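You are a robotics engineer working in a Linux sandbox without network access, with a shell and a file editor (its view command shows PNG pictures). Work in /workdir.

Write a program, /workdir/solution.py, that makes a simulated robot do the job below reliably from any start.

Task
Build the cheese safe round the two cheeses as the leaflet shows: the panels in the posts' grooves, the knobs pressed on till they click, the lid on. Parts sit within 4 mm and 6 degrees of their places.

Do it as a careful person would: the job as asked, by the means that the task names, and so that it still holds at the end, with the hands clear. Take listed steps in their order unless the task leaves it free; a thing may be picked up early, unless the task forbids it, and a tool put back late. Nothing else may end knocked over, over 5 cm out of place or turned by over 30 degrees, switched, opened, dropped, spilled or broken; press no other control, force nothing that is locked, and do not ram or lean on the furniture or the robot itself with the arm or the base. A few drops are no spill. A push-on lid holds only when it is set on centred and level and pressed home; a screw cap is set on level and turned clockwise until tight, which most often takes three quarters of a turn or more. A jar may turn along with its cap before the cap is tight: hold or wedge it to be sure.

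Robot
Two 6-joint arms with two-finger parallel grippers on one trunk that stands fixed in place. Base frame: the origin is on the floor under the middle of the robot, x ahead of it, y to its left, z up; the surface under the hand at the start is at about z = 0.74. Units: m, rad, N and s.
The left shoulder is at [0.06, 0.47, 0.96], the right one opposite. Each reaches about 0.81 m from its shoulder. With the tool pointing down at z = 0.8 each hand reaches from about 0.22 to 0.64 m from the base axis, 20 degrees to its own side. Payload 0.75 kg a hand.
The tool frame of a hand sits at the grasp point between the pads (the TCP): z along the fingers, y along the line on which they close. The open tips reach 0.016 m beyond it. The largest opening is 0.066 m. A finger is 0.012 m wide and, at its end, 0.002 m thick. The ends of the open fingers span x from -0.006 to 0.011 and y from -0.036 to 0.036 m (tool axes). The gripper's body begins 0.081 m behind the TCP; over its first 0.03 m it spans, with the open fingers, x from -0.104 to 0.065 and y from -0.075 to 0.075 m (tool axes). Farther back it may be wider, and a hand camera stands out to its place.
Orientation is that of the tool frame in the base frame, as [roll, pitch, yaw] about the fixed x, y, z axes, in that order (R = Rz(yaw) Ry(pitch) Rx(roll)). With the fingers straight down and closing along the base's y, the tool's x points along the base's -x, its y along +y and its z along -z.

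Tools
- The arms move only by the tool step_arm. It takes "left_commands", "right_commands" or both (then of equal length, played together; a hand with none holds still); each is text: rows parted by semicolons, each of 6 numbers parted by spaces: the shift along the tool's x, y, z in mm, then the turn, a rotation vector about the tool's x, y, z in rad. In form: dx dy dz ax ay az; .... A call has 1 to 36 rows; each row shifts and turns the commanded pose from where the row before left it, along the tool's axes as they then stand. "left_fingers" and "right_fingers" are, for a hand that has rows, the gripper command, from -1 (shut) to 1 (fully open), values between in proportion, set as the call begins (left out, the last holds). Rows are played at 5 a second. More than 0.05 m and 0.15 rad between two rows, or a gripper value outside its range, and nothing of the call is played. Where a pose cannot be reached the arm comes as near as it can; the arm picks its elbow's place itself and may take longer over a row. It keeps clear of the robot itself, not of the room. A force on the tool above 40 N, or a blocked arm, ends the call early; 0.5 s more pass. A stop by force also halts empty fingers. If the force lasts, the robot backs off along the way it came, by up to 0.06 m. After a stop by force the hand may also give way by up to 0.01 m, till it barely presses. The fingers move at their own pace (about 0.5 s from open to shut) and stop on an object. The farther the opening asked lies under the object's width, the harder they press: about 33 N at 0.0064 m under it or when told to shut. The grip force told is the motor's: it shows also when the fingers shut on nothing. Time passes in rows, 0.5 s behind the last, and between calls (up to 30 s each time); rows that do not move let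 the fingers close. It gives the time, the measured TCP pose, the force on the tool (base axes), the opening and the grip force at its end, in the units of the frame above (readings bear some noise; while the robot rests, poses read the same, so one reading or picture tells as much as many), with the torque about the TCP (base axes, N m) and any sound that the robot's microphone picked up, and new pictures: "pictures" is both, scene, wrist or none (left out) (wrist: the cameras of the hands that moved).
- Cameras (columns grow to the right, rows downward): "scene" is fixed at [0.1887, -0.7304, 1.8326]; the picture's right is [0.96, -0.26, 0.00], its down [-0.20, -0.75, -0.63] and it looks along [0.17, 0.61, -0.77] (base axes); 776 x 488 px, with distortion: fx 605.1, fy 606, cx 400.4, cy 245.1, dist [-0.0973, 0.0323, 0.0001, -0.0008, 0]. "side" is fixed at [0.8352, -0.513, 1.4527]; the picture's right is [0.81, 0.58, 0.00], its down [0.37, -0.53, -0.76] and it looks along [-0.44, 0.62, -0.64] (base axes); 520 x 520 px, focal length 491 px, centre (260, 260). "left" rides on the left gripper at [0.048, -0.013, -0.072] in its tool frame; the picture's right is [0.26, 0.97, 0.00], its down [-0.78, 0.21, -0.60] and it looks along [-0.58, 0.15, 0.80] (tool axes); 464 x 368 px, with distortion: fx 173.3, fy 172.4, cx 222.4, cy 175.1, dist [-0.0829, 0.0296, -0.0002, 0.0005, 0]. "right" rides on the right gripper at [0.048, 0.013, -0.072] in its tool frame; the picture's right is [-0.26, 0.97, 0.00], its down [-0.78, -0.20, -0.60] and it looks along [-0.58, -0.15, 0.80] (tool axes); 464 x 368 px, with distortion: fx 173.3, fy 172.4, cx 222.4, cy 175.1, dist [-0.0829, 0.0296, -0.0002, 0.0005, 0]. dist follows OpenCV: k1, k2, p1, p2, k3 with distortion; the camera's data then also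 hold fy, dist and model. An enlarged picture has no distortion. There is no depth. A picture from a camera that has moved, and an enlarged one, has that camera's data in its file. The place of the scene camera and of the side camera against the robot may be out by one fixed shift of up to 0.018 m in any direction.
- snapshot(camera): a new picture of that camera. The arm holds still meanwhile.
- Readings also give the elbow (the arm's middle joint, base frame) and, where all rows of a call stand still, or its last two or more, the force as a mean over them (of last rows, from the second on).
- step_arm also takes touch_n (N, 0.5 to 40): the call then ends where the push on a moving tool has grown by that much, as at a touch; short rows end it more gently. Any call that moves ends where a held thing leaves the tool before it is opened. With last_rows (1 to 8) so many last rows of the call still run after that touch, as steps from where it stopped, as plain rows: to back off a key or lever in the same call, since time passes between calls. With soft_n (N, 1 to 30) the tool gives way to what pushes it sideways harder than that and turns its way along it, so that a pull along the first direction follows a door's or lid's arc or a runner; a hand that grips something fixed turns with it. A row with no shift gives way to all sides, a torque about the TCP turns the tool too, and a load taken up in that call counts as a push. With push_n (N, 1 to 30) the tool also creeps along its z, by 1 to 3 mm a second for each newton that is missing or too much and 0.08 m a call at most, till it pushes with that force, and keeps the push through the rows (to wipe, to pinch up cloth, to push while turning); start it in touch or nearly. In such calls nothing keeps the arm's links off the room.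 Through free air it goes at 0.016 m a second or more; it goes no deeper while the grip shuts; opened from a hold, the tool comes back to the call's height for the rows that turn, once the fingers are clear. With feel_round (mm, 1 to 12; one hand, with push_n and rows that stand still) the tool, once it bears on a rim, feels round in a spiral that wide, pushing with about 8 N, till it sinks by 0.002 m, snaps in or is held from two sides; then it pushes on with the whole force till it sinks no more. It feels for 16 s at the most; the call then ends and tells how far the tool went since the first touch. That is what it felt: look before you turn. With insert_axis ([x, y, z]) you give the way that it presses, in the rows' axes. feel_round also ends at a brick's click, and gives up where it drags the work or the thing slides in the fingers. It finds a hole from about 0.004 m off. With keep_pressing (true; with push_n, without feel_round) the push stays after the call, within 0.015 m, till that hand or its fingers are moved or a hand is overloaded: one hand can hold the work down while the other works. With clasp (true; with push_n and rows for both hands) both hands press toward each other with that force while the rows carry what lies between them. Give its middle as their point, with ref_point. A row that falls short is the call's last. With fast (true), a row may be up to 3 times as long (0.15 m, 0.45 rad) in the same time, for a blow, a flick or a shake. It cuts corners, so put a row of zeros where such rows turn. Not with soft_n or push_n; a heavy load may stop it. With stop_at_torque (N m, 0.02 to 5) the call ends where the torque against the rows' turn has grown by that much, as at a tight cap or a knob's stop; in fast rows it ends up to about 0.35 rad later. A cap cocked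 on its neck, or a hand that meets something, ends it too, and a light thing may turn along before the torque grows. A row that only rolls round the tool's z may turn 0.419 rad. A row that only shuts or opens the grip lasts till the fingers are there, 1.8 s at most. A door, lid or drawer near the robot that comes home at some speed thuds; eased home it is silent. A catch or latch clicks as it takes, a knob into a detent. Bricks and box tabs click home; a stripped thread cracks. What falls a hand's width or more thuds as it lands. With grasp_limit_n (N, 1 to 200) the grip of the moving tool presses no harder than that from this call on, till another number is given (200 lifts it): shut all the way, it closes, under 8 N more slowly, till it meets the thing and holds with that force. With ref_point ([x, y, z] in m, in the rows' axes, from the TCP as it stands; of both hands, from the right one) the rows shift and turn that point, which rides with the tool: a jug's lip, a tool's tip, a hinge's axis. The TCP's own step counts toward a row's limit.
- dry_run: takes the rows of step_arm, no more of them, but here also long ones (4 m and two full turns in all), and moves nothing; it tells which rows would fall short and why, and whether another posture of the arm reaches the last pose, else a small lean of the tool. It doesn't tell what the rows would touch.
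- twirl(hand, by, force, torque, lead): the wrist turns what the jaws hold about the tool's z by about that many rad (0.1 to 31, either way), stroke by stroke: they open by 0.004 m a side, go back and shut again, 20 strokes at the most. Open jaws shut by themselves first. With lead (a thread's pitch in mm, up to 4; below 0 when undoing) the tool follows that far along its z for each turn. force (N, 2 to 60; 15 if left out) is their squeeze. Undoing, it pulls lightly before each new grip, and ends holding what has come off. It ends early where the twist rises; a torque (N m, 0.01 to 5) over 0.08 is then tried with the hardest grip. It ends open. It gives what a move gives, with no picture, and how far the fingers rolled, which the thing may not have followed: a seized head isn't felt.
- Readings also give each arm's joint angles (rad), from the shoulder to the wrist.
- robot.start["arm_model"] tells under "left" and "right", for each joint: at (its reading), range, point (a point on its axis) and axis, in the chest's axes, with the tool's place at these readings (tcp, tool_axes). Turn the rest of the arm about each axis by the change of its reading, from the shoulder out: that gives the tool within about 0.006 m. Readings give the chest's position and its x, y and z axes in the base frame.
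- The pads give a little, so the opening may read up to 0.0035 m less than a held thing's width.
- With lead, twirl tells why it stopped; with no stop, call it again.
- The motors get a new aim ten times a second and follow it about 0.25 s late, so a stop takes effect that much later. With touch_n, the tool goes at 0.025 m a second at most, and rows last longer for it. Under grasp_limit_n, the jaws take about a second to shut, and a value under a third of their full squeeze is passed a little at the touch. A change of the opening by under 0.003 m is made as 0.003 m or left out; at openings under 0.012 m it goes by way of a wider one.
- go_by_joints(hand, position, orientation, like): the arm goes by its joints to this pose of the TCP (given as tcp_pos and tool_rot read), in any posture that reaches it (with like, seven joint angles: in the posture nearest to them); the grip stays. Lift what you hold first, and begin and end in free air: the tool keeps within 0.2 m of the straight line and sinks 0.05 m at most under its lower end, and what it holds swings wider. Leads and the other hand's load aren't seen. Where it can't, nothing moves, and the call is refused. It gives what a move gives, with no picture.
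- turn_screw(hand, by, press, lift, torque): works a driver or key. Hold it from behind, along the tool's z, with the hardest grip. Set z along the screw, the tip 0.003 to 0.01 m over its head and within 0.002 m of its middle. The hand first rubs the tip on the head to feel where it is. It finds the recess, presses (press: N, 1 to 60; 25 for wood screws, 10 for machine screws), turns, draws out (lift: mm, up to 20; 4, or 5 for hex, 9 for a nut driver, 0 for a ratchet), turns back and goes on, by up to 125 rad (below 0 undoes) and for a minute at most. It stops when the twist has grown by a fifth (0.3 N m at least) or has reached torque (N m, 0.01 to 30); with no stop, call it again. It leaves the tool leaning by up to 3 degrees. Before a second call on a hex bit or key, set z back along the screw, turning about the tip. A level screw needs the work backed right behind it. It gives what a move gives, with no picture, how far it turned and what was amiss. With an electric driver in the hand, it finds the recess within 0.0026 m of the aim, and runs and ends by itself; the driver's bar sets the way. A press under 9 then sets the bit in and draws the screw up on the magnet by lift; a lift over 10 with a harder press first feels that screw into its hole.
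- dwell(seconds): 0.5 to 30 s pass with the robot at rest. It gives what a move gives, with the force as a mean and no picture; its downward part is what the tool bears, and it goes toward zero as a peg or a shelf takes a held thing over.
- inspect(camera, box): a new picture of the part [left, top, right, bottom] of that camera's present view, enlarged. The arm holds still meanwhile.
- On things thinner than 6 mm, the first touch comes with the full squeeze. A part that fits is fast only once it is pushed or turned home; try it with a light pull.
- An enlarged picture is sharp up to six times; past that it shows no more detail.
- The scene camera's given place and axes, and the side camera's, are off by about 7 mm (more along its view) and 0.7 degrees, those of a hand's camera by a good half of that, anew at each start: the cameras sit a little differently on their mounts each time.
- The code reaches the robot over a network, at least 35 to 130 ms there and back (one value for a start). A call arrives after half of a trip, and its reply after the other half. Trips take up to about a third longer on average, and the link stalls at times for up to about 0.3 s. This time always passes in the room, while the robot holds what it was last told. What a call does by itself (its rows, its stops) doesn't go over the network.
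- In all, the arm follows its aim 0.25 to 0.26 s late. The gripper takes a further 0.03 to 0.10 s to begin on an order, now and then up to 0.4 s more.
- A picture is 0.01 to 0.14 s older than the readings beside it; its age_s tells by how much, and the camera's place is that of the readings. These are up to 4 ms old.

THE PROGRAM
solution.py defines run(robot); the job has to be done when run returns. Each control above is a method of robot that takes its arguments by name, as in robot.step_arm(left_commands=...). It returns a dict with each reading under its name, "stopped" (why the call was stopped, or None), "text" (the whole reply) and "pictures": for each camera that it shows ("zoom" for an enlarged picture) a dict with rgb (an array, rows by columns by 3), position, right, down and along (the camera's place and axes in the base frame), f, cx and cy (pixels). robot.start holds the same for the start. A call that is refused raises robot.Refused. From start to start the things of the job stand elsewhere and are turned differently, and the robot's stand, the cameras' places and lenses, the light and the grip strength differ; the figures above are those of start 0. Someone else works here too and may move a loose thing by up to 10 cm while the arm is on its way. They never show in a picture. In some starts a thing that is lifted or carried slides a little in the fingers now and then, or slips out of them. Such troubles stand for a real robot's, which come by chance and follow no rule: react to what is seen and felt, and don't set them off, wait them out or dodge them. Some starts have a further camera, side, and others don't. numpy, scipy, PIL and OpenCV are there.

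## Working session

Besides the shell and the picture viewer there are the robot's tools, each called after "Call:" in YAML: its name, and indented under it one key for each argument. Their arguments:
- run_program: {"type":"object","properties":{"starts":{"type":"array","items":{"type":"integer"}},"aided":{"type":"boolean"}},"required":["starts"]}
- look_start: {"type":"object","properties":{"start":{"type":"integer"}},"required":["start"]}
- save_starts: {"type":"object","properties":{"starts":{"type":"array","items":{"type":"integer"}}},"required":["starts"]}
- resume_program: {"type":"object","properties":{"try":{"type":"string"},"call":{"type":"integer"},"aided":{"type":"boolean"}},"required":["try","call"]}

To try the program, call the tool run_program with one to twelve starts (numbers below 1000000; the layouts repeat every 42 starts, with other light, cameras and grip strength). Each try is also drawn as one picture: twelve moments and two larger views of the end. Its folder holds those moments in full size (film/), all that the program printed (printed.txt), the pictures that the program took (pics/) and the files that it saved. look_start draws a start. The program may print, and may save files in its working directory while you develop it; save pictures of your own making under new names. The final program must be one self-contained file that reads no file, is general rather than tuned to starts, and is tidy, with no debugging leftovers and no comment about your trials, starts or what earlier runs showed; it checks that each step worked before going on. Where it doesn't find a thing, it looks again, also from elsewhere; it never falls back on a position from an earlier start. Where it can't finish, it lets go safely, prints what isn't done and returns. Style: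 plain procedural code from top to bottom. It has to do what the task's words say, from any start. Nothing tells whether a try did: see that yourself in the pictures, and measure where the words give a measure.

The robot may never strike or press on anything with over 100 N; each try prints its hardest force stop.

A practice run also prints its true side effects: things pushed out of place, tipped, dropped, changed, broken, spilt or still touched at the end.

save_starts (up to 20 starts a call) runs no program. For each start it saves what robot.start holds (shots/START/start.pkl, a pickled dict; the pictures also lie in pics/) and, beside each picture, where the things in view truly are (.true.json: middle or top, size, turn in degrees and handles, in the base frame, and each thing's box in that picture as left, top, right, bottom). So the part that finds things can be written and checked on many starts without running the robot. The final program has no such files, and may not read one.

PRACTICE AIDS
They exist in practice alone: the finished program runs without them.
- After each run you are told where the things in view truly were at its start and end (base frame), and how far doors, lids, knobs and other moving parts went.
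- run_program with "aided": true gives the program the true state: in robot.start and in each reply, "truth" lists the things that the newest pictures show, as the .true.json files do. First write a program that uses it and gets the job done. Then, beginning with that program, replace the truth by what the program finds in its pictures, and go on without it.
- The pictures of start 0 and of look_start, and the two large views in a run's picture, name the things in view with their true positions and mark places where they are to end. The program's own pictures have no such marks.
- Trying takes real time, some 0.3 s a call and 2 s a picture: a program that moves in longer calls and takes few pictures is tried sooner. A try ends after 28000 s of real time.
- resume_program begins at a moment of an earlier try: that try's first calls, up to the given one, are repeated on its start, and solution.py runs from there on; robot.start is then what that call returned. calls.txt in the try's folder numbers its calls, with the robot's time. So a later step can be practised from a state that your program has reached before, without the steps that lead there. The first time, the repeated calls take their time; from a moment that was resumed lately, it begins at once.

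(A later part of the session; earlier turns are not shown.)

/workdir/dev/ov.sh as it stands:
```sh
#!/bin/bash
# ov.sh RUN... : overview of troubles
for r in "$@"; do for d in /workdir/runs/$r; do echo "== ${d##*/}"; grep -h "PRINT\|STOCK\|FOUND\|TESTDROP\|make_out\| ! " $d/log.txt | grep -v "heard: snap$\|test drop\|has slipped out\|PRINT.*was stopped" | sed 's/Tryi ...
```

Call:
run_program:
  starts: [278,279,280,281,282,283,284,285,286,287]

```text
start 278: the program ran to its end; ended at 1770 s after 1447 calls; force stops 0; side effects: none; picture: runs/038_start278/film.png
truly, at the start (base frame, m): cheese safe base middle [0.49, 0.15, 0.754], turned -90.0 degrees; grooved corner post middle [0.336, 0.452, 0.823], turned -96.0 degrees; grooved corner post middle [0.33, 0.396, 0.823], turned 174.0 degrees; grooved corner post middle [0.324, 0.341, 0.823], turned 174.0 degrees; grooved corner post middle [0.318, 0.285, 0.823], turned -6.0 degrees; gauze panel middle [0.323, -0.082, 0.802], turned -85.0 degrees; gauze panel middle [0.365, -0.079, 0.802], turned -85.0 degrees; gauze panel middle [0.406, -0.075, 0.802], turned -85.0 degrees; gauze panel middle [0.448, -0.071, 0.802], turned -85.0 degrees; small clay saucer middle [0.354, 0.619, 0.75], turned 175.0 degrees; small hard cheese middle [0.39, -0.238, 0.762], turned 45.0 degrees; small clay saucer middle [0.502, 0.648, 0.75], turned -175.0 degrees; small hard cheese middle [0.486, -0.29, 0.762], turned 44.0 degrees; top frame middle [0.524, 0.437, 0.746], turned 93.0 degrees; green safe lid middle [0.575, -0.06, 0.758], turned -98.0 degrees; red corner knob middle [0.492, 0.296, 0.751], turned 78.0 degrees
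truly, at the end (base frame, m): cheese safe base middle [0.469, 0.343, 0.754], turned -96.0 degrees; grooved corner post middle [0.562, 0.419, 0.829], turned 174.0 degrees; grooved corner post middle [0.545, 0.25, 0.829], turned 84.0 degrees; grooved corner post middle [0.393, 0.437, 0.829], turned -96.0 degrees; grooved corner post middle [0.376, 0.268, 0.829], turned -6.0 degrees; gauze panel middle [0.478, 0.428, 0.825], turned -6.0 degrees; gauze panel middle [0.46, 0.258, 0.825], turned -6.0 degrees; gauze panel middle [0.554, 0.335, 0.825], turned -96.0 degrees; gauze panel middle [0.384, 0.352, 0.825], turned -96.0 degrees; small clay saucer middle [0.44, 0.377, 0.76], turned 140.0 degrees; small hard cheese middle [0.495, 0.308, 0.777], turned 10.0 degrees; small clay saucer middle [0.495, 0.309, 0.76], turned 109.0 degrees; small hard cheese middle [0.44, 0.378, 0.777], turned 48.0 degrees; top frame middle [0.469, 0.343, 0.89], turned 84.0 degrees; green safe lid middle [0.469, 0.342, 0.907], turned -96.0 degrees; red corner knob middle [0.376, 0.268, 0.907], turned 117.0 degrees
The cheese safe is built.

start 279: the program ran to its end; ended at 1904 s after 1467 calls; force stops 0; side effects: none; picture: runs/038_start279/film.png
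truly, at the start (base frame, m): cheese safe base middle [0.501, 0.012, 0.754], turned -98.0 degrees; grooved corner post middle [0.345, 0.319, 0.823], turned -90.0 degrees; grooved corner post middle [0.345, 0.263, 0.823], turned 180.0 degrees; grooved corner post middle [0.345, 0.207, 0.823], turned 180.0 degrees; grooved corner post middle [0.345, 0.151, 0.823], turned 0.0 degrees; gauze panel middle [0.307, -0.214, 0.802], turned -88.0 degrees; gauze panel middle [0.349, -0.213, 0.802], turned -88.0 degrees; gauze panel middle [0.391, -0.212, 0.802], turned -88.0 degrees; gauze panel middle [0.433, -0.21, 0.802], turned -88.0 degrees; small clay saucer middle [0.376, 0.402, 0.75], turned -6.0 degrees; small hard cheese middle [0.346, -0.386, 0.762], turned 133.0 degrees; small clay saucer middle [0.58, 0.496, 0.75], turned -79.0 degrees; small hard cheese middle [0.451, -0.423, 0.762], turned 39.0 degrees; top frame middle [0.55, 0.281, 0.746], turned -80.0 degrees; green safe lid middle [0.585, -0.339, 0.758], turned 0.0 degrees; red corner knob middle [0.287, 0.316, 0.751], turned 93.0 degrees
truly, at the end (base frame, m): cheese safe base middle [0.49, 0.233, 0.754], turned -90.0 degrees; grooved corner post middle [0.575, 0.148, 0.829], turned 91.0 degrees; grooved corner post middle [0.575, 0.317, 0.829], turned 179.0 degrees; grooved corner post middle [0.405, 0.318, 0.829], turned -91.0 degrees; grooved corner post middle [0.405, 0.148, 0.829], turned 0.0 degrees; gauze panel middle [0.575, 0.232, 0.825], turned 90.0 degrees; gauze panel middle [0.405, 0.233, 0.825], turned -90.0 degrees; gauze panel middle [0.49, 0.147, 0.825], turned 0.0 degrees; gauze panel middle [0.491, 0.317, 0.825], turned 0.0 degrees; small clay saucer middle [0.459, 0.263, 0.76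], turned -118.0 degrees; small hard cheese middle [0.46, 0.265, 0.777], turned -98.0 degrees; small clay saucer middle [0.52, 0.202, 0.76], turned -172.0 degrees; small hard cheese middle [0.521, 0.201, 0.777], turned 125.0 degrees; top frame middle [0.491, 0.232, 0.89], turned -90.0 degrees; green safe lid middle [0.491, 0.232, 0.907], turned 0.0 degrees; red corner knob middle [0.405, 0.318, 0.907], turned -139.0 degrees
The cheese safe is built.

start 280: the program ran to its end; ended at 1913 s after 1512 calls; force stops 0; side effects: none; picture: runs/038_start280/film.png
truly, at the start (base frame, m): cheese safe base middle [0.482, 0.043, 0.754], turned -94.0 degrees; grooved corner post middle [0.34, 0.361, 0.823], turned -88.0 degrees; grooved corner post middle [0.343, 0.305, 0.823], turned -178.0 degrees; grooved corner post middle [0.345, 0.249, 0.823], turned -178.0 degrees; grooved corner post middle [0.347, 0.193, 0.823], turned 2.0 degrees; gauze panel middle [0.339, -0.217, 0.802], turned -91.0 degrees; gauze panel middle [0.381, -0.217, 0.802], turned -91.0 degrees; gauze panel middle [0.423, -0.218, 0.802], turned -91.0 degrees; gauze panel middle [0.465, -0.218, 0.802], turned -91.0 degrees; small clay saucer middle [0.324, 0.454, 0.75], turned -120.0 degrees; small hard cheese middle [0.417, -0.425, 0.762], turned -176.0 degrees; small clay saucer middle [0.446, 0.483, 0.75], turned -55.0 degrees; small hard cheese middle [0.601, -0.369, 0.762], turned 49.0 degrees; top frame middle [0.537, 0.292, 0.746], turned -72.0 degrees; green safe lid middle [0.605, -0.191, 0.758], turned -4.0 degrees; red corner knob middle [0.313, 0.097, 0.751], turned -94.0 degrees
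truly, at the end (base frame, m): cheese safe base middle [0.494, 0.263, 0.754], turned -88.0 degrees; grooved corner post middle [0.582, 0.181, 0.829], turned 92.0 degrees; grooved corner post middle [0.576, 0.351, 0.829], turned -179.0 degrees; grooved corner post middle [0.406, 0.345, 0.829], turned -88.0 degrees; grooved corner post middle [0.413, 0.175, 0.829], turned 1.0 degrees; gauze panel middle [0.579, 0.267, 0.825], turned 92.0 degrees; gauze panel middle [0.409, 0.26, 0.825], turned -88.0 degrees; gauze panel middle [0.497, 0.179, 0.825], turned 2.0 degrees; gauze panel middle [0.491, 0.348, 0.825], turned 2.0 degrees; small clay saucer middle [0.463, 0.293, 0.76], turned 113.0 degrees; small hard cheese middle [0.462, 0.293, 0.777], turned -85.0 degrees; small clay saucer middle [0.525, 0.233, 0.76], turned -25.0 degrees; small hard cheese middle [0.525, 0.233, 0.777], turned 143.0 degrees; top frame middle [0.495, 0.262, 0.89], turned 2.0 degrees; green safe lid middle [0.494, 0.263, 0.907], turned 2.0 degrees; red corner knob middle [0.576, 0.351, 0.907], turned -52.0 degrees
The cheese safe is built.

start 281: the program ran to its end; ended at 1962 s after 1515 calls; force stops 0; side effects: none; picture: runs/038_start281/film.png
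truly, at the start (base frame, m): cheese safe base middle [0.538, 0.048, 0.754], turned -93.0 degrees; grooved corner post middle [0.378, 0.363, 0.823], turned -96.0 degrees; grooved corner post middle [0.373, 0.308, 0.823], turned 174.0 degrees; grooved corner post middle [0.367, 0.252, 0.823], turned 174.0 degrees; grooved corner post middle [0.362, 0.196, 0.823], turned -6.0 degrees; gauze panel middle [0.315, -0.232, 0.802], turned -81.0 degrees; gauze panel middle [0.357, -0.226, 0.802], turned -81.0 degrees; gauze panel middle [0.398, -0.22, 0.802], turned -81.0 degrees; gauze panel middle [0.44, -0.214, 0.802], turned -81.0 degrees; small clay saucer middle [0.443, 0.504, 0.75], turned -102.0 degrees; small hard cheese middle [0.323, -0.438, 0.762], turned -97.0 degrees; small clay saucer middle [0.561, 0.473, 0.75], turned 91.0 degrees; small hard cheese middle [0.449, -0.402, 0.762], turned 148.0 degrees; top frame middle [0.574, 0.294, 0.746], turned -90.0 degrees; green safe lid middle [0.574, -0.189, 0.758], turned -173.0 degrees; red corner knob middle [0.32, 0.105, 0.751], turned 85.0 degrees
truly, at the end (base frame, m): cheese safe base middle [0.508, 0.268, 0.754], turned -96.0 degrees; grooved corner post middle [0.583, 0.174, 0.829], turned 84.0 degrees; grooved corner post middle [0.601, 0.343, 0.829], turned 174.0 degrees; grooved corner post middle [0.432, 0.361, 0.829], turned -96.0 degrees; grooved corner post middle [0.415, 0.192, 0.829], turned -6.0 degrees; gauze panel middle [0.593, 0.259, 0.825], turned -96.0 degrees; gauze panel middle [0.424, 0.277, 0.825], turned -96.0 degrees; gauze panel middle [0.499, 0.183, 0.825], turned -6.0 degrees; gauze panel middle [0.516, 0.352, 0.825], turned -6.0 degrees; small clay saucer middle [0.479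, 0.3, 0.76], turned -177.0 degrees; small hard cheese middle [0.534, 0.234, 0.777], turned -12.0 degrees; small clay saucer middle [0.534, 0.235, 0.76], turned -6.0 degrees; small hard cheese middle [0.478, 0.303, 0.777], turned -113.0 degrees; top frame middle [0.508, 0.267, 0.89], turned -96.0 degrees; green safe lid middle [0.508, 0.266, 0.907], turned 174.0 degrees; red corner knob middle [0.583, 0.174, 0.907], turned 69.0 degrees
The cheese safe is built.

start 282: the program ran to its end; ended at 2002 s after 1563 calls; force stops 0; side effects: none; picture: runs/038_start282/film.png
truly, at the start (base frame, m): cheese safe base middle [0.47, 0.14, 0.754], turned -89.0 degrees; grooved corner post middle [0.323, 0.514, 0.823], turned -80.0 degrees; grooved corner post middle [0.332, 0.459, 0.823], turned -170.0 degrees; grooved corner post middle [0.342, 0.403, 0.823], turned -170.0 degrees; grooved corner post middle [0.351, 0.348, 0.823], turned 10.0 degrees; gauze panel middle [0.337, -0.073, 0.802], turned -88.0 degrees; gauze panel middle [0.379, -0.071, 0.802], turned -88.0 degrees; gauze panel middle [0.421, -0.07, 0.802], turned -88.0 degrees; gauze panel middle [0.463, -0.068, 0.802], turned -88.0 degrees; small clay saucer middle [0.403, 0.692, 0.75], turned 123.0 degrees; small hard cheese middle [0.338, -0.285, 0.762], turned -83.0 degrees; small clay saucer middle [0.538, 0.629, 0.75], turned -144.0 degrees; small hard cheese middle [0.477, -0.235, 0.762], turned -148.0 degrees; top frame middle [0.622, 0.413, 0.746], turned 95.0 degrees; green safe lid middle [0.625, -0.051, 0.758], turned -89.0 degrees; red corner knob middle [0.348, 0.286, 0.751], turned 6.0 degrees
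truly, at the end (base frame, m): cheese safe base middle [0.492, 0.409, 0.754], turned -81.0 degrees; grooved corner post middle [0.59, 0.339, 0.829], turned 99.0 degrees; grooved corner post middle [0.395, 0.479, 0.829], turned -81.0 degrees; grooved corner post middle [0.422, 0.312, 0.829], turned 9.0 degrees; gauze panel middle [0.479, 0.493, 0.825], turned 10.0 degrees; gauze panel middle [0.506, 0.325, 0.825], turned 9.0 degrees; gauze panel middle [0.576, 0.423, 0.825], turned 99.0 degrees; gauze panel middle [0.409, 0.396, 0.825], turned -81.0 degrees; small clay saucer middle [0.457, 0.435, 0.76], turned 125.0 degrees; small hard cheese middle [0.526, 0.383, 0.777], turned 39.0 degrees; small clay saucer middle [0.526, 0.383, 0.76], turned 178.0 degrees; small hard cheese middle [0.456, 0.436, 0.777], turned -146.0 degrees; top frame middle [0.492, 0.409, 0.89], turned -171.0 degrees; green safe lid middle [0.493, 0.409, 0.907], turned -81.0 degrees; red corner knob middle [0.59, 0.339, 0.907], turned 5.0 degrees; red corner knob middle [0.563, 0.507, 0.907], turned 96.0 degrees
The cheese safe is built.

start 283: the program ran to its end; ended at 1761 s after 1428 calls; force stops 0; side effects: none; picture: runs/038_start283/film.png
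truly, at the start (base frame, m): cheese safe base middle [0.428, 0.08, 0.754], turned -93.0 degrees; grooved corner post middle [0.326, 0.423, 0.823], turned -89.0 degrees; grooved corner post middle [0.327, 0.367, 0.823], turned -179.0 degrees; grooved corner post middle [0.328, 0.311, 0.823], turned -179.0 degrees; grooved corner post middle [0.329, 0.255, 0.823], turned 1.0 degrees; gauze panel middle [0.283, -0.159, 0.802], turned -93.0 degrees; gauze panel middle [0.325, -0.162, 0.802], turned -93.0 degrees; gauze panel middle [0.367, -0.164, 0.802], turned -93.0 degrees; gauze panel middle [0.409, -0.166, 0.802], turned -93.0 degrees; small clay saucer middle [0.337, 0.601, 0.75], turned -147.0 degrees; small hard cheese middle [0.523, -0.282, 0.762], turned -177.0 degrees; small clay saucer middle [0.577, 0.581, 0.75], turned 36.0 degrees; small hard cheese middle [0.302, -0.332, 0.762], turned -72.0 degrees; top frame middle [0.52, 0.365, 0.746], turned -86.0 degrees; green safe lid middle [0.53, -0.128, 0.758], turned -90.0 degrees; red corner knob middle [0.293, 0.118, 0.751], turned -101.0 degrees
truly, at the end (base frame, m): cheese safe base middle [0.475, 0.344, 0.754], turned -89.0 degrees; grooved corner post middle [0.391, 0.258, 0.829], turned 0.0 degrees; grooved corner post middle [0.559, 0.431, 0.829], turned -179.0 degrees; grooved corner post middle [0.389, 0.428, 0.829], turned -89.0 degrees; grooved corner post middle [0.561, 0.26, 0.829], turned 91.0 degrees; gauze panel middle [0.475, 0.259, 0.825], turned 1.0 degrees; gauze panel middle [0.56, 0.346, 0.825], turned -89.0 degrees; gauze panel middle [0.39, 0.343, 0.825], turned -89.0 degrees; gauze panel middle [0.473, 0.429, 0.825], turned 1.0 degrees; small clay saucer middle [0.445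, 0.375, 0.76], turned 109.0 degrees; small hard cheese middle [0.505, 0.315, 0.777], turned 138.0 degrees; small clay saucer middle [0.505, 0.314, 0.76], turned -13.0 degrees; small hard cheese middle [0.444, 0.375, 0.777], turned -81.0 degrees; top frame middle [0.475, 0.344, 0.89], turned -89.0 degrees; green safe lid middle [0.475, 0.344, 0.907], turned -89.0 degrees; red corner knob middle [0.389, 0.428, 0.907], turned -39.0 degrees
The cheese safe is built.

start 284: the program ran to its end; ended at 2016 s after 1589 calls; force stops 0; side effects: none; picture: runs/038_start284/film.png
truly, at the start (base frame, m): cheese safe base middle [0.473, 0.152, 0.754], turned -88.0 degrees; grooved corner post middle [0.37, 0.519, 0.823], turned -91.0 degrees; grooved corner post middle [0.369, 0.463, 0.823], turned 179.0 degrees; grooved corner post middle [0.368, 0.407, 0.823], turned 179.0 degrees; grooved corner post middle [0.367, 0.351, 0.823], turned -1.0 degrees; gauze panel middle [0.351, -0.061, 0.802], turned -92.0 degrees; gauze panel middle [0.393, -0.062, 0.802], turned -92.0 degrees; gauze panel middle [0.435, -0.064, 0.802], turned -92.0 degrees; gauze panel middle [0.477, -0.065, 0.802], turned -92.0 degrees; small clay saucer middle [0.393, 0.707, 0.75], turned -104.0 degrees; small hard cheese middle [0.364, -0.206, 0.762], turned -14.0 degrees; small clay saucer middle [0.496, 0.583, 0.75], turned -65.0 degrees; small hard cheese middle [0.378, -0.332, 0.762], turned -74.0 degrees; top frame middle [0.556, 0.391, 0.746], turned -99.0 degrees; green safe lid middle [0.648, -0.197, 0.758], turned 5.0 degrees; red corner knob middle [0.306, 0.395, 0.751], turned 61.0 degrees
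truly, at the end (base frame, m): cheese safe base middle [0.514, 0.334, 0.754], turned -89.0 degrees; grooved corner post middle [0.596, 0.421, 0.829], turned -178.0 degrees; grooved corner post middle [0.601, 0.251, 0.829], turned 91.0 degrees; grooved corner post middle [0.427, 0.417, 0.829], turned -89.0 degrees; grooved corner post middle [0.431, 0.247, 0.829], turned 1.0 degrees; gauze panel middle [0.512, 0.419, 0.825], turned 2.0 degrees; gauze panel middle [0.515, 0.249, 0.825], turned 1.0 degrees; gauze panel middle [0.429, 0.332, 0.825], turned -89.0 degrees; gauze panel middle [0.599, 0.336, 0.825], turned -89.0 degrees; small clay saucer middle [0.481, 0.365, 0.76], turned 131.0 degrees; small hard cheese middle [0.481, 0.364, 0.777], turned -10.0 degrees; small clay saucer middle [0.543, 0.304, 0.76], turned -112.0 degrees; small hard cheese middle [0.544, 0.303, 0.777], turned 57.0 degrees; top frame middle [0.514, 0.334, 0.89], turned -89.0 degrees; green safe lid middle [0.513, 0.335, 0.907], turned 1.0 degrees; red corner knob middle [0.427, 0.417, 0.907], turned -159.0 degrees
The cheese safe is built.

start 285: the program ran to its end; ended at 1944 s after 1572 calls; force stops 0; side effects: none; picture: runs/038_start285/film.png
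truly, at the start (base frame, m): cheese safe base middle [0.44, 0.1, 0.754], turned -90.0 degrees; grooved corner post middle [0.288, 0.384, 0.823], turned -88.0 degrees; grooved corner post middle [0.291, 0.328, 0.823], turned -178.0 degrees; grooved corner post middle [0.293, 0.272, 0.823], turned -178.0 degrees; grooved corner post middle [0.295, 0.216, 0.823], turned 2.0 degrees; gauze panel middle [0.282, -0.128, 0.802], turned -90.0 degrees; gauze panel middle [0.324, -0.128, 0.802], turned -90.0 degrees; gauze panel middle [0.366, -0.128, 0.802], turned -90.0 degrees; gauze panel middle [0.408, -0.128, 0.802], turned -90.0 degrees; small clay saucer middle [0.283, 0.501, 0.75], turned -87.0 degrees; small hard cheese middle [0.325, -0.308, 0.762], turned 99.0 degrees; small clay saucer middle [0.324, 0.614, 0.75], turned -93.0 degrees; small hard cheese middle [0.542, -0.187, 0.762], turned 32.0 degrees; top frame middle [0.502, 0.348, 0.746], turned -90.0 degrees; green safe lid middle [0.696, -0.191, 0.758], turned -4.0 degrees; red corner knob middle [0.313, 0.119, 0.751], turned 91.0 degrees
truly, at the end (base frame, m): cheese safe base middle [0.446, 0.265, 0.754], turned -88.0 degrees; grooved corner post middle [0.365, 0.177, 0.829], turned 2.0 degrees; grooved corner post middle [0.528, 0.354, 0.829], turned -178.0 degrees; grooved corner post middle [0.358, 0.347, 0.829], turned -88.0 degrees; grooved corner post middle [0.535, 0.184, 0.829], turned 92.0 degrees; gauze panel middle [0.442, 0.35, 0.825], turned 2.0 degrees; gauze panel middle [0.449, 0.181, 0.825], turned 2.0 degrees; gauze panel middle [0.531, 0.269, 0.825], turned -88.0 degrees; gauze panel middle [0.361, 0.262, 0.825], turned -88.0 degrees; small clay saucer middle [0.415, 0.294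, 0.76], turned -118.0 degrees; small hard cheese middle [0.414, 0.295, 0.777], turned 149.0 degrees; small clay saucer middle [0.477, 0.235, 0.76], turned -120.0 degrees; small hard cheese middle [0.479, 0.234, 0.777], turned 65.0 degrees; top frame middle [0.447, 0.265, 0.89], turned -88.0 degrees; green safe lid middle [0.447, 0.264, 0.907], turned 2.0 degrees; red corner knob middle [0.365, 0.177, 0.907], turned 86.0 degrees
The cheese safe is built.

start 286: the program ran to its end; ended at 1803 s after 1513 calls; force stops 0; side effects: none; picture: runs/038_start286/film.png
truly, at the start (base frame, m): cheese safe base middle [0.48, 0.156, 0.754], turned -91.0 degrees; grooved corner post middle [0.345, 0.469, 0.823], turned -90.0 degrees; grooved corner post middle [0.345, 0.413, 0.823], turned 180.0 degrees; grooved corner post middle [0.345, 0.357, 0.823], turned 180.0 degrees; grooved corner post middle [0.345, 0.301, 0.823], turned 0.0 degrees; gauze panel middle [0.328, -0.093, 0.802], turned -96.0 degrees; gauze panel middle [0.369, -0.097, 0.802], turned -96.0 degrees; gauze panel middle [0.411, -0.101, 0.802], turned -96.0 degrees; gauze panel middle [0.453, -0.106, 0.802], turned -96.0 degrees; small clay saucer middle [0.412, 0.585, 0.75], turned 76.0 degrees; small hard cheese middle [0.364, -0.348, 0.762], turned -60.0 degrees; small clay saucer middle [0.594, 0.598, 0.75], turned -14.0 degrees; small hard cheese middle [0.498, -0.305, 0.762], turned -141.0 degrees; top frame middle [0.558, 0.382, 0.746], turned 88.0 degrees; green safe lid middle [0.612, -0.095, 0.758], turned -110.0 degrees; red corner knob middle [0.341, 0.176, 0.751], turned -104.0 degrees
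truly, at the end (base frame, m): cheese safe base middle [0.49, 0.343, 0.754], turned -90.0 degrees; grooved corner post middle [0.576, 0.427, 0.829], turned 180.0 degrees; grooved corner post middle [0.575, 0.257, 0.829], turned 89.0 degrees; grooved corner post middle [0.406, 0.428, 0.829], turned -90.0 degrees; grooved corner post middle [0.405, 0.258, 0.829], turned 0.0 degrees; gauze panel middle [0.49, 0.427, 0.825], turned 0.0 degrees; gauze panel middle [0.489, 0.258, 0.825], turned 0.0 degrees; gauze panel middle [0.575, 0.342, 0.825], turned -90.0 degrees; gauze panel middle [0.406, 0.343, 0.825], turned -90.0 degrees; small clay saucer middle [0.46, 0.374, 0.76], turned -32.0 degrees; small hard cheese middle [0.52, 0.312, 0.777], turned -70.0 degrees; small clay saucer middle [0.52, 0.312, 0.76], turned -62.0 degrees; small hard cheese middle [0.461, 0.374, 0.777], turned -132.0 degrees; top frame middle [0.491, 0.342, 0.89], turned 90.0 degrees; green safe lid middle [0.491, 0.341, 0.907], turned -90.0 degrees; red corner knob middle [0.576, 0.427, 0.907], turned -23.0 degrees
The cheese safe is built.

start 287: the program ran to its end; ended at 1923 s after 1603 calls; force stops 0; side effects: none; picture: runs/038_start287/film.png
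truly, at the start (base frame, m): cheese safe base middle [0.477, 0.026, 0.754], turned -88.0 degrees; grooved corner post middle [0.345, 0.369, 0.823], turned -90.0 degrees; grooved corner post middle [0.345, 0.313, 0.823], turned 180.0 degrees; grooved corner post middle [0.345, 0.257, 0.823], turned 180.0 degrees; grooved corner post middle [0.345, 0.201, 0.823], turned 0.0 degrees; gauze panel middle [0.315, -0.211, 0.802], turned -97.0 degrees; gauze panel middle [0.357, -0.216, 0.802], turned -97.0 degrees; gauze panel middle [0.398, -0.222, 0.802], turned -97.0 degrees; gauze panel middle [0.44, -0.227, 0.802], turned -97.0 degrees; small clay saucer middle [0.365, 0.52, 0.75], turned 78.0 degrees; small hard cheese middle [0.377, -0.436, 0.762], turned -177.0 degrees; small clay saucer middle [0.549, 0.481, 0.75], turned -160.0 degrees; small hard cheese middle [0.517, -0.338, 0.762], turned 155.0 degrees; top frame middle [0.53, 0.29, 0.746], turned -90.0 degrees; green safe lid middle [0.636, -0.189, 0.758], turned -83.0 degrees; red corner knob middle [0.316, 0.097, 0.751], turned -73.0 degrees
truly, at the end (base frame, m): cheese safe base middle [0.489, 0.286, 0.754], turned -91.0 degrees; grooved corner post middle [0.573, 0.199, 0.829], turned 89.0 degrees; grooved corner post middle [0.575, 0.369, 0.829], turned 179.0 degrees; grooved corner post middle [0.405, 0.372, 0.829], turned -91.0 degrees; grooved corner post middle [0.403, 0.202, 0.829], turned -1.0 degrees; gauze panel middle [0.574, 0.284, 0.825], turned 89.0 degrees; gauze panel middle [0.404, 0.287, 0.825], turned -91.0 degrees; gauze panel middle [0.487, 0.201, 0.825], turned -1.0 degrees; gauze panel middle [0.49, 0.37, 0.825], turned -1.0 degrees; small clay saucer middle [0.457, 0.317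, 0.76], turned 9.0 degrees; small hard cheese middle [0.459, 0.317, 0.777], turned -87.0 degrees; small clay saucer middle [0.518, 0.254, 0.76], turned 88.0 degrees; small hard cheese middle [0.519, 0.254, 0.777], turned -133.0 degrees; top frame middle [0.489, 0.286, 0.89], turned -91.0 degrees; green safe lid middle [0.488, 0.286, 0.907], turned -1.0 degrees; red corner knob middle [0.405, 0.372, 0.907], turned -24.0 degrees
The cheese safe is built.
```

```bash
cd /workdir; W=130 N=9 bash dev/ov.sh '038_*' | grep -v "make_out\|is built"; for d in runs/038_*; do echo $d $(grep -c snap $d/calls.txt) $(grep -c -i thud $d/calls.txt); done
```

```text
== 038_start278
== 038_start279
== 038_start280
== 038_start281
== 038_start282
 966 1251 ! step_arm stopped in row 5 (left hand): the held thing left the tool
 996 1304 FOUND panel [428.3 -57.8 812.8] lean 9 askew True on None TRUE None
== 038_start283
== 038_start284
 388 577 ! step_arm stopped in row 8 (right hand): the held thing left the tool
 416 622 FOUND cheese [ 347.6 -220. 762.5] lean 1 askew False on None TRUE None
1123 1436 ! step_arm stopped in row 8 (left hand): the held thing left the tool
1151 1479 FOUND frame [401.6 677.8 745.9] lean 0 askew False on None TRUE None
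== 038_start285
 797 1030 ! step_arm stopped in row 8 (left hand): the held thing left the tool
 827 1085 FOUND panel [262.9 -93.9 822.6] lean 0 askew True on None TRUE None
== 038_start286
 754 933 ! step_arm stopped in row 7 (left hand): the held thing left the tool
 784 986 FOUND panel [329.1 -89.4 802. ] lean 2 askew False on panel_rack TRUE None
== 038_start287
runs/038_start278 133 0
runs/038_start279 121 0
runs/038_start280 121 0
runs/038_start281 133 0
runs/038_start282 151 0
runs/038_start283 124 0
runs/038_start284 154 0
runs/038_start285 151 0
runs/038_start286 133 0
runs/038_start287 136 0
```

View /workdir/runs/038_start282/film.png

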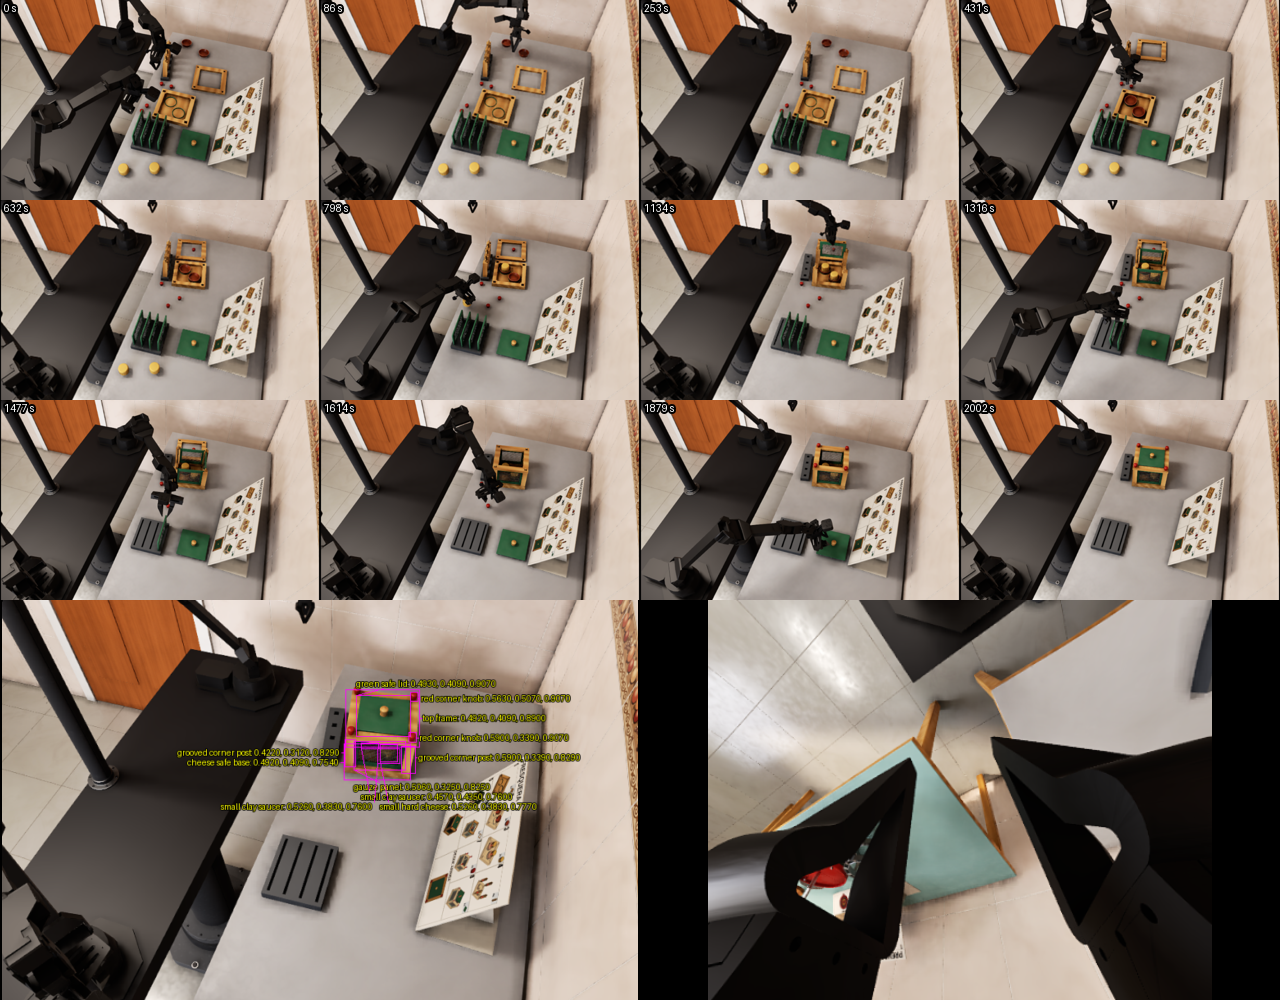

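```bash
cd /workdir && for d in runs/038_*; do echo $d $(grep -v snapshot $d/calls.txt | grep -c -i "snap\|click") $(grep -v snapshot $d/printed.txt | grep -c -i "snap\|click"); done; grep -i "snap\b\|click" runs/038_start282/printed.txt | cut -c1-160 | head; cat dev/src/90_job.py dev/src/95_run.py
```

```text
runs/038_start278 0 0
runs/038_start279 0 0
runs/038_start280 0 0
runs/038_start281 0 0
runs/038_start282 0 0
runs/038_start283 0 0
runs/038_start284 0 0
runs/038_start285 0 0
runs/038_start286 0 0
runs/038_start287 0 0
# ---------------------------------------------------------------- the job

def inspect_posts():
    """Finds which way the grooves of the posts in the rack face."""
    for post in loose('post'):
        if not post['turned']:
            park('right')
            top = apply(post['pose'], np.array([0, 0, 0.116]))
            travel('left', gaze(top + unit((SHOULDER['left'] - top) * (1, 1, 0)) * 0.02 + (0, 0, 0.17),
                                top, 'left', 0.0))
            rest('left')
            group = group_of(root_thing(post))
            locate(group, 'left', close_ups(['left'], group))
            pictures = close_ups(['left'], [post])
            set_pose(post, fit_freely(post, pictures, 'left', post['pose'], [2 * MM] * 3 + [0.02, 0.02, 0.08])['pose'])
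            post['turned'] = turn_to_grooves(post, pictures) > 3


def lasting(thing, site):
    """What stands round a thing once the safe is up at the site."""
    return shapes_of([t for t in all_but([thing]) if t['on'] is None
                      and t['kind'] not in ('base', 'frame', 'cheese', 'saucer')]) + [(WHOLE_SAFE, site)]


def shut_in(thing, site):
    return thing['kind'] == 'knob' and taking_cost(thing, lasting(thing, site)) > 2.5


def passing_places():
    """The room that has to stay free for passing the cheeses from the right hand to the left."""
    among = shapes_of([t for t in THINGS if t['kind'] not in ROUND + ('base', 'frame')])
    among += shapes_of([t for t in loose('knob') if plan_carry('left', t, among=among)[0] > 2.5])
    spots = [plan_set_down('right', t, among=among)[2] for t in loose('cheese')
             if plan_carry('left', t, among=among)[0] > 2.5]
    return [(PASSING_PLACE, spot) for spot in spots if spot is not None]


def move_aside(thing, keep_off, site):
    """Stands a thing where it is out of the way and can be taken again."""
    later = lasting(thing, site) if thing['kind'] == 'knob' else None
    for hand in HANDS:
        _, grasp, spot = plan_set_down(hand, thing, keep_off=keep_off, later=later)
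        if grasp is not None:
            pick(hand, thing, grasp)
            return set_down(hand, spot)
    raise Trouble('the %s cannot be moved aside' % thing['kind'])


def empty_saucers():
    filled = [t['pose'][:3, 3] for t in THINGS if t['kind'] == 'cheese' and not holder_of(t)]
    return [t for t in THINGS
            if t['kind'] == 'saucer' and t['seated'] and all(norm(t['pose'][:3, 3] - p) > 0.03 for p in filled)]


def look_over(thing):
    """Looks closely whether a part in the safe sits right."""
    seats = like_poses(thing, [THINGS[0]['pose'] @ seat for seat in SEATS[thing['kind']]])
    seat = min(seats, key=lambda T: norm(untwist(inv(T) @ thing['pose']) * np.repeat([1, 0.02], 3)))
    hand = nearer_hand(middle_of(thing))
    look_at(hand, middle_of(thing), 0.15)
    check_seat(hand, thing, inv(THINGS[0]['pose']) @ seat)


def move_base(keep_off):
    """Slides the base towards the left arm, after moving the frame and whatever else is in the way."""
    base, frame = THINGS[0], loose('frame')[0]
    cost, way, spot = plan_site(base, frame, keep_off, 0.009)
    if cost > 7:
        cost, way, spot = min((cost - 1, way, spot), plan_site(base, frame, keep_off, 0.002, (-0.3, 0.3)),
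                              key=lambda plan: plan[0])
    if not way:
        raise Trouble('there is no site for the base')
    small, keep_off = [t for kind in ROUND
                       for t in loose(kind)], keep_off + swept(way, 0.004) + [(SHAPE['frame'], spot)]
    if spot is not frame['pose']:
        for thing in [t for t in small if gap_between([t], keep_off[-1:]) < 0.012]:
            move_aside(thing, keep_off, way[-1])
        grasp = plan_carry('left', frame, [spot], LIFT)[1]
        if grasp is None:
            raise Trouble('the frame cannot be moved aside')
        pick('left', frame, grasp)
        set_down('left', spot)
    for thing in small:
        if (brushes(outline_of([thing]), way) or shut_in(thing, way[-1])) and taking_cost(thing) < 3:
            move_aside(thing, keep_off, way[-1])
    for site in way[1:]:
        for saucer in empty_saucers():
            saucer['shaken'] = True
        slide('left', base, plan_slide(base, site), site)


def draw_rack_away(kind):
    """Draws a rack a little off from a part that it shuts in.  Where that is no help, the part counts as cramped."""
    _, rack, site, room, blocking = min((plan_rack_shift(t) for t in loose(kind)), key=lambda plan: plan[0])
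    if rack is None:
        for thing in loose(kind):
            thing['cramped'] = True
        raise Trouble('no way to bring a %s into place' % kind)
    for thing in blocking:
        move_aside(thing, room + passing_places(), THINGS[0]['pose'])
    rack.setdefault('own place', resting_pose(rack))
    slide(*plan_rack_slide(rack, site)[1:], site)


def draw_racks_back(kind):
    """Brings racks that were drawn away back to their own places, once they shut in no part there."""
    for rack in [t for t in THINGS if 'own place' in t and displacement(t, t['own place']) > 0.025]:
        group, site = group_of(rack), rack['own place']
        moved = [dict(t, pose=site @ inv(rack['pose']) @ t['pose']) for t in group]
        free = all(taking_cost(t, shapes_of(all_but(group + [t]) + moved)) < 4 for t in loose(kind) if not t['on'])
        if free and gap_between(moved, shapes_of(all_but(group))) > 5 * MM:
            cost, *how = plan_rack_slide(rack, site)
            if cost < np.inf:
                slide(*how, site)


def make_room(kind):
    """Moves the base where the seats for the saucers, or after them those for all other parts, are out of reach."""
    base = THINGS[0]
    draw_racks_back(kind)
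    if kind == 'saucer' and any(taking_cost(dict(loose(kind)[0], pose=T, on=base), hands=['left']) > 2.5
                                for T in free_seats(kind)):
        move_base(passing_places())
    if kind in ('cheese', 'post', 'panel') and (LINK['site'] is None or displacement(base, LINK['site']) > 0.03):
        keep_off = passing_places()
        for _ in range(2):
            if reach_cost(base['pose']) > 4 or base['pose'][1, 3] < LINK['middle'] + 0.12:
                move_base(keep_off)
        for knob in loose('knob'):
            if (shut_in(knob, base['pose']) or gap_between([knob], keep_off) < 0) and taking_cost(knob) < np.inf:
                move_aside(knob, keep_off, base['pose'])
        LINK['site'] = base['pose']
    for saucer in empty_saucers():
        if saucer['shaken']:
            look_over(saucer)


def fetch(kind):
    """Gets a part into a hand that can set it into a free seat, if need be by way of the other.  Gives that hand."""
    seats = free_seats(kind)
    if kind == 'post':
        inspect_posts()
    (cost, grasp), hand, thing = cheapest((plan_carry(hand, t, seats), hand, t) for hand in HANDS for t in loose(kind))
    if kind == 'panel' and cost > 1.5:
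        (other, first, second, meeting), panel = cheapest((plan_panel_feed(t, seats), t) for t in loose(kind))
        if other + 0.7 < cost:
            pick('right', panel, first)
            hand_over('right', panel, second, meeting)
            return 'left'
    elif kind != 'post' and cost > 2.5:
        (other, first, spot), giver, part = cheapest((plan_set_down(giver, t, seats), giver, t)
                                                     for t in loose(kind) for giver in HANDS)
        if other + 1 < cost:
            pick(giver, part, first)
            set_down(giver, spot)
            hand, thing = 'left', part
            cost, grasp = plan_carry(hand, thing, seats)
    if grasp is None:
        draw_rack_away(kind)
        return fetch(kind)
    pick(hand, thing, grasp)
    return hand


def put_in(hand):
    """Sets the held part into its place in the safe and checks it."""
    thing = ARM[hand]['held']
    LINK['heard'] = ''
    seat = set_into(hand, THINGS[0], free_seats(thing['kind']), size_of(thing, 'rise'), size_of(thing, 'entry'))
    thing['clicked'] = clicked()
    check_seat(hand, thing, seat)


def silent_knobs():
    return [t for t in THINGS if t['kind'] == 'knob' and t['seated'] and not t['clicked']]


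def press_on(knob):
    """Presses a knob that sits on its peg, and checks it."""
    knob['presses'] += 1
    seat = inv(THINGS[0]['pose']) @ knob['pose']
    (cost, T, tip), hand = cheapest((plan_press(hand, knob), hand) for hand in HANDS)
    if cost == np.inf:
        raise Trouble('a knob cannot be reached for pressing')
    park(OTHER[hand])
    LINK['heard'] = ''
    try:
        press_home(hand, knob, T, tip)
    finally:
        knob['clicked'] = clicked()
    check_seat(hand, knob, seat)


def recover(kind, again):
    """Sorts things out after a step has failed.

    If again is true, a held part is kept if it can go straight in, and one that sits in its place is only checked.
    """
    for hand in HANDS:
        if ARM[hand]['held']:
            draw_clear(hand)
    take_stock(list(CAMERA))
    for saucer in empty_saucers():
        saucer['shaken'] |= not again
    for _ in range(16):
        hand, lost, askew = loaded_hand(), [t for t in THINGS if t['lost']], [t for t in THINGS if t['askew']]
        placed = [t for t in loose(kind) if again and any(sits_right(t, T) for T in like_poses(t, free_seats(kind)))]
        if hand:
            thing = ARM[hand]['held']
            in_order = again and thing['kind'] == kind and not lost + askew and (kind != 'post' or thing['turned'])
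            if in_order and best_goal(hand, free_seats(kind), size_of(thing, 'rise'))[0] < np.inf:
                return
            put_away(hand)
        elif lost:
            find_again(lost[0])
        elif placed:
            look_over(placed[0])
        elif askew:
            pick_up_fallen(askew[0])
        else:
            return
    raise Trouble('things do not get sorted out')


def knobs_to_press():
    return [knob for knob in silent_knobs() if knob['presses'] < 4]


def next_kind():
    """The kind of part whose turn it is by the leaflet, or None when all is done."""
    return next((kind for kind in SEATS if loose(kind) or kind == 'knob' and knobs_to_press()), None)


def build():
    """Brings the parts into their places one by one, sorting things out and trying again where a step fails."""
    failures = 0
    while next_kind():
        try:
            if failures:
                recover(next_kind(), failures < 3)
            if loaded_hand():
                put_in(loaded_hand())
            elif knobs_to_press():
                press_on(knobs_to_press()[0])
            elif next_kind():
                make_room(next_kind())
                put_in(fetch(next_kind()))
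            failures = 0
        except Exception as trouble:
            failures += 1
            if failures > 8:
                raise
            print('Trying again: %s.' % trouble)


def get_ready():
    """Calibrates the arms and finds the parts, starting afresh where that fails."""
    for attempt in (1, 2, 3):
        try:
            return survey(*calibrate(attempt))
        except Exception as trouble:
            THINGS.clear()
            if attempt == 3:
                raise
            print('Trying again: %s.' % trouble)


def stand_clear(hand):
    """Puts down whatever the hand still holds, as gently as it can, and takes the arm out of the way."""
    if ARM[hand]['held']:
        try:
            put_away(hand)
        except Exception:
            thing = ARM[hand]['held']
            if thing:
                glide(hand, shift(z=TABLE - corners_of([thing])[:, 2].min()) @ tool_at(hand), 0.004, touch_n=12)
                let_go(hand, size_of(thing, 'opening'))
    park(hand)


def left_to_do():
    undone = []
    for kind, seats in SEATS.items():
        missing = len(seats) - sum(t['kind'] == kind and t['seated'] for t in THINGS)
        undone += ['%d of %d %ss not in place' % (missing, len(seats), kind)] * (missing > 0)
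    silent = len(silent_knobs())
    return undone + ['%d knobs have not clicked' % silent] * (silent > 0)


def run(robot):
    try:
        set_up(robot)
        get_ready()
        build()
    except Exception as trouble:
        print('Giving up: %s.' % trouble)
    for hand in HANDS:
        try:
            stand_clear(hand)
        except Exception as trouble:
            print('The %s arm could not stand clear: %s.' % (hand, trouble))
    undone = left_to_do()
    print('Not done: %s.' % '; '.join(undone) if undone else 'The cheese safe is built.')
```

```bash
cd /workdir/dev && diff -r bak/src_prewrap src | grep '^[>d]' | sed 's/^> //' | grep -v '"""' | cut -c1-122
```

```text
diff -r bak/src_prewrap/20_shapes.py src/20_shapes.py
    hulls = [np.array([(r * np.cos(a), r * np.sin(a), z) for r, z in wall
                       for a in (k * np.pi / 8, (k + 1) * np.pi / 8)])
diff -r bak/src_prewrap/40_vision.py src/40_vision.py
        glare = np.interp(picture['rgb'][..., 0], (232, 252),
                          (0, 1))    # where red is cut off, hues pale and turn yellow
        green = np.interp(strength, (0.14, 0.28),
                          (0, 1)) * np.interp(value, (0.05, 0.1), (0, 1)) * band(80, 110, 185, 205)
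    E = np.concatenate([np.concatenate([apply(T, s['edges'][:, :2]), s['edges'][:, 2:] @ T[:3, :3].T], 1)
                        for s, T in items])
        g = (uv[:, None] + normal[:, None] * offsets[:, None]
             + aside * normal[:, None, ::-1] * (1, -1)).astype(np.float32)
    bend = np.minimum(before - 2 * peaks + after, -1e-6)
    found = offsets[2:-2][best] + (peaks > 0) * 0.5 * step * (before - after) / bend
    push = np.c_[normal, -(normal * seen[:, :2]).sum(1) / seen[:, 2]] * scale
    push = push @ picture['pose'][:3, :3].T @ frame[:3, :3]
                parts.append((part[0] @ np.eye(len(x))[columns], *part[1:], np.full(n, b),
                              np.full(n, min(1 / 6, 15 / n))))
diff -r bak/src_prewrap/50_motion.py src/50_motion.py
            arm.update(command=read_tool(reply, hand), aim=arm['q'],
                       stopped=(reply['stopped'] or 'out of reach').split(';')[0])
    ARM[hand].update(command=read_tool(reply, hand) if reply['stopped'] else T, aim=ARM[hand]['q']
                     if reply['stopped'] else q)
diff -r bak/src_prewrap/60_calibrate.py src/60_calibrate.py
                unknown=box_shape((0.2, -1, 0), (1.2, 1.2, TABLE + 0.19)),
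                leaflet=box_shape((0.76, -0.3, 0), (1.2, 0.7, 1.3)))
        return np.array([s['weight'] @ untwist(to_base @ tool_at(hand, s['q'], x[:24]) @ eye @ s['seen'])
                         for s in sightings])
        places = search(cuts_of([new_thing('base')]), [wide], around(target, 0.3),
                        np.radians(np.arange(0, 90, 4)), 2, 0.1)
diff -r bak/src_prewrap/65_things.py src/65_things.py
        if not inside(view['lens'], pixels(view['lens'], seen),
                      15)[0] or hidden(point[None], view['pose'][:3, 3], solids(view['robot']))[0]:
              [panel_rack]
              + [new_thing('panel', shift(y=y * MM, z=TABLE + 5 * MM), panel_rack) for _, y in PANEL_SLOTS],
diff -r bak/src_prewrap/70_plan.py src/70_plan.py
        grasps += [(turn @ at @ downward((0, 0, 0), yaw, tilt) @ inv(PAD),
                    1.6 * tilt ** 2 + 0.15 * (tilt < 0) + odd + extra)
        grasps += [(shift(z=1.5 * MM) @ grasp @ shift(z=-6 * MM), cost + 0.8)
                   for grasp, cost in grasps if grasp[2, 2] > -0.8]
    return sorted((pair for pair in grasps if clearance(apply(pair[0], points), own) > 1.5 * MM),
                  key=lambda pair: pair[1])
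            tightness = np.interp(room, (1, 1.7, 4), (1.4, 0.7, 0))
            known[key] = np.inf if room < 1 else max(map(strain, postures)) + tightness
    points = hand_points(HANDLING[thing['kind']]['opening'] * MM)
    giving = max(opening, ARM[giver]['width'] * (holder_of(thing) == giver))
            if cost < best[0] and clearance(apply(T, np.r_[skin, apply(first, points), apply(second, points)]),
                                            scene) > 0.025:
    return plan_handover('right', panel, seats, [(g, cost + taking(panel['pose'] @ g)) for g, cost in firsts],
                         np.array(meetings))
    return np.concatenate([np.linspace(a, b, int(norm(a - b) / 0.006) + 2) for ring in rings
                           for a, b in zip(ring, np.roll(ring, 1, 0))])
        options = [pose(R, spot) for spot in table_spots(inset, step, shapes_of(staying) + keep_off, 0.1)[0]
                   for R in rotations]
        if cost < 6:
            return cost + 2 * norm(T[:2, 3] - start[:2, 3])
        return 14 - 20 * min(T[1, 3] - LINK['middle'], 0.24) + 3 * distance(T)
    spots = [(15 * max(0, outside_ground(T[:2, 3]) + 0.05) + distance(T)
              + chores(lambda t: gap_between([t], [(SHAPE['frame'], T)]) < 0.012), T)
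    sites = [(site_cost(T), T) for T in places(0.03, 0.015, gap + 0.007)
             if T[1, 3] > LINK['middle'] + 0.14 and distance(T) < 0.64]
            halfway, moved = ([dict(t, pose=shift(*turn[:3, 0] * length * s) @ t['pose']) for t in group]
                              for s in (0.5, 1))
diff -r bak/src_prewrap/75_measure.py src/75_measure.py
    return [picture for picture in (take_picture(name, points[::max(1, len(points) // 300)]) for name in names)
            if picture]
                distance = norm(T[:3, 3] + 0.11 * T[:3, 2] - picture['pose'][:3, 3])
                sigma = max(0.8, 0.4 * MM * picture['lens']['f'][0] / distance)
diff -r bak/src_prewrap/80_skills.py src/80_skills.py
    thing.update(pose=shift(z=TABLE - corners_of([dict(thing, pose=T)])[:, 2].min()) @ T,
                 askew=lean_of(T) > 0.06 or bool(thing['home']))
diff -r bak/src_prewrap/85_recover.py src/85_recover.py
    strength = np.interp(np.abs(doubled) ** 0.5, (1.5, 3.5),
                         (0, 1)) * cv2.dilate(colours(picture)[..., tint], np.ones((5, 5), np.uint8))
        edge = strength * np.interp(np.abs(np.angle(doubled * turn)), (0.4, 0.7),
                                    (1, 0)) * (cv2.dilate(old, disc, iterations=2) == 0)
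             np.concatenate([hidden(part, view['pose'][:3, 3], scene)
                             for part in np.array_split(flat, 20)]).reshape(size))
    shape, random = SHAPE[thing['kind']], np.random.default_rng(len(views))
    support = support_for(thing, views, low, high)
    edges = edges[random.choice(len(edges), 70, p=length / length.sum())]
    middle = middle_of(new_thing(thing['kind'], np.eye(4)))
    skin = edges[:, 0] + random.random((70, 1)) * (edges[:, 1] - edges[:, 0])
    skin = skin - MM * unit(edges[:, 2] + edges[:, 3]) - middle
    p = grid[random.choice(len(grid), len(R),
                           p=weight / weight.sum())] - np.einsum('nij,nj->ni', R, random.choice(skin, len(R)))
        turned = [(part @ trial_R.transpose(0, 2, 1) + offset).reshape(-1, 3)
                  for part, offset in ((skin, trial_p[:, None]), (ways, 0))]
        if len(found) < count and all(displacement(new_thing(thing['kind'], T), other) > 0.25 * radius
                                      for other in found):
    starts += [T for T in free_seats(thing['kind']) + slots_of(thing) + [thing['pose']]
               if norm(T[:3, 3] - point) < size]
            fit = fit_edges([(SHAPE[thing['kind']], T)], views, T @ middle,
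                            [slack] * 3 + [1.6 * slack / size] * 3, others, widths, hand)
        T = best_of([T @ flip @ shift(z=z)
                     for flip in (np.eye(4), middle @ pose(rz(np.pi / 2) @ rx(np.pi)) @ inv(middle))
    overlap = np.clip(apply(inv(T), corners_of([thing]))[:, 0].max() + 5 * MM, 0, 0.08)
    ROOM['leaflet'] = shape, T @ shift(x=thing['askew'] * overlap)
diff -r bak/src_prewrap/87_right.py src/87_right.py
        return [(turn @ pose(rx(np.pi), (0, 0, 5 * MM)) @ downward((0, 0, 0), 0, tilt) @ shift(z=-10 * MM) @ inv(PAD),
                 0)
    steps = np.reshape([stance(T @ grasp) + cost / 2 for T in poses for grasp, cost in grasps],
                       (len(poses), len(grasps)))
    return (list(zip(poses, rest_cost))[len(slots):],
            [(grasp, cost / 2 + more) for (grasp, cost), more in zip(grasps, grasp_cost)])
    meetings = [pose(R, random.uniform((0.33, -0.15, 0.98),
                                       (0.45, 0.15, 1.08))) @ shift(*-middle_of(new_thing(thing['kind'], np.eye(4))))
            grasps = [(roll @ grasp, cost + 3 * abs((T @ roll)[2, 1]))
                      for grasp, cost in ways_up(hand, thing)[1] for roll in rolls]
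    best = best_grasp(thing, taking, T, stance_of(hand, thing, LIFT, None if thing['home'] else []),
                      upright, fallen_grasps(thing))
        grasps = sorted((best_grasp(thing, taking, T, grasps=[pair])[::-1] for pair in fallen_grasps(thing)),
                        key=lambda pair: pair[1])
    rests, best = sorted(ways_up(hand, thing)[0], key=lambda option: option[1]), (np.inf, None)
diff -r bak/src_prewrap/90_job.py src/90_job.py
            travel('left', gaze(top + unit((SHOULDER['left'] - top) * (1, 1, 0)) * 0.02 + (0, 0, 0.17),
                                top, 'left', 0.0))
    return shapes_of([t for t in all_but([thing]) if t['on'] is None
                      and t['kind'] not in ('base', 'frame', 'cheese', 'saucer')]) + [(WHOLE_SAFE, site)]
    spots = [plan_set_down('right', t, among=among)[2] for t in loose('cheese')
             if plan_carry('left', t, among=among)[0] > 2.5]
    return [t for t in THINGS
            if t['kind'] == 'saucer' and t['seated'] and all(norm(t['pose'][:3, 3] - p) > 0.03 for p in filled)]
        cost, way, spot = min((cost - 1, way, spot), plan_site(base, frame, keep_off, 0.002, (-0.3, 0.3)),
                              key=lambda plan: plan[0])
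    small, keep_off = [t for kind in ROUND
                       for t in loose(kind)], keep_off + swept(way, 0.004) + [(SHAPE['frame'], spot)]
    if kind == 'saucer' and any(taking_cost(dict(loose(kind)[0], pose=T, on=base), hands=['left']) > 2.5
                                for T in free_seats(kind)):
        (other, first, spot), giver, part = cheapest((plan_set_down(giver, t, seats), giver, t)
                                                     for t in loose(kind) for giver in HANDS)
```

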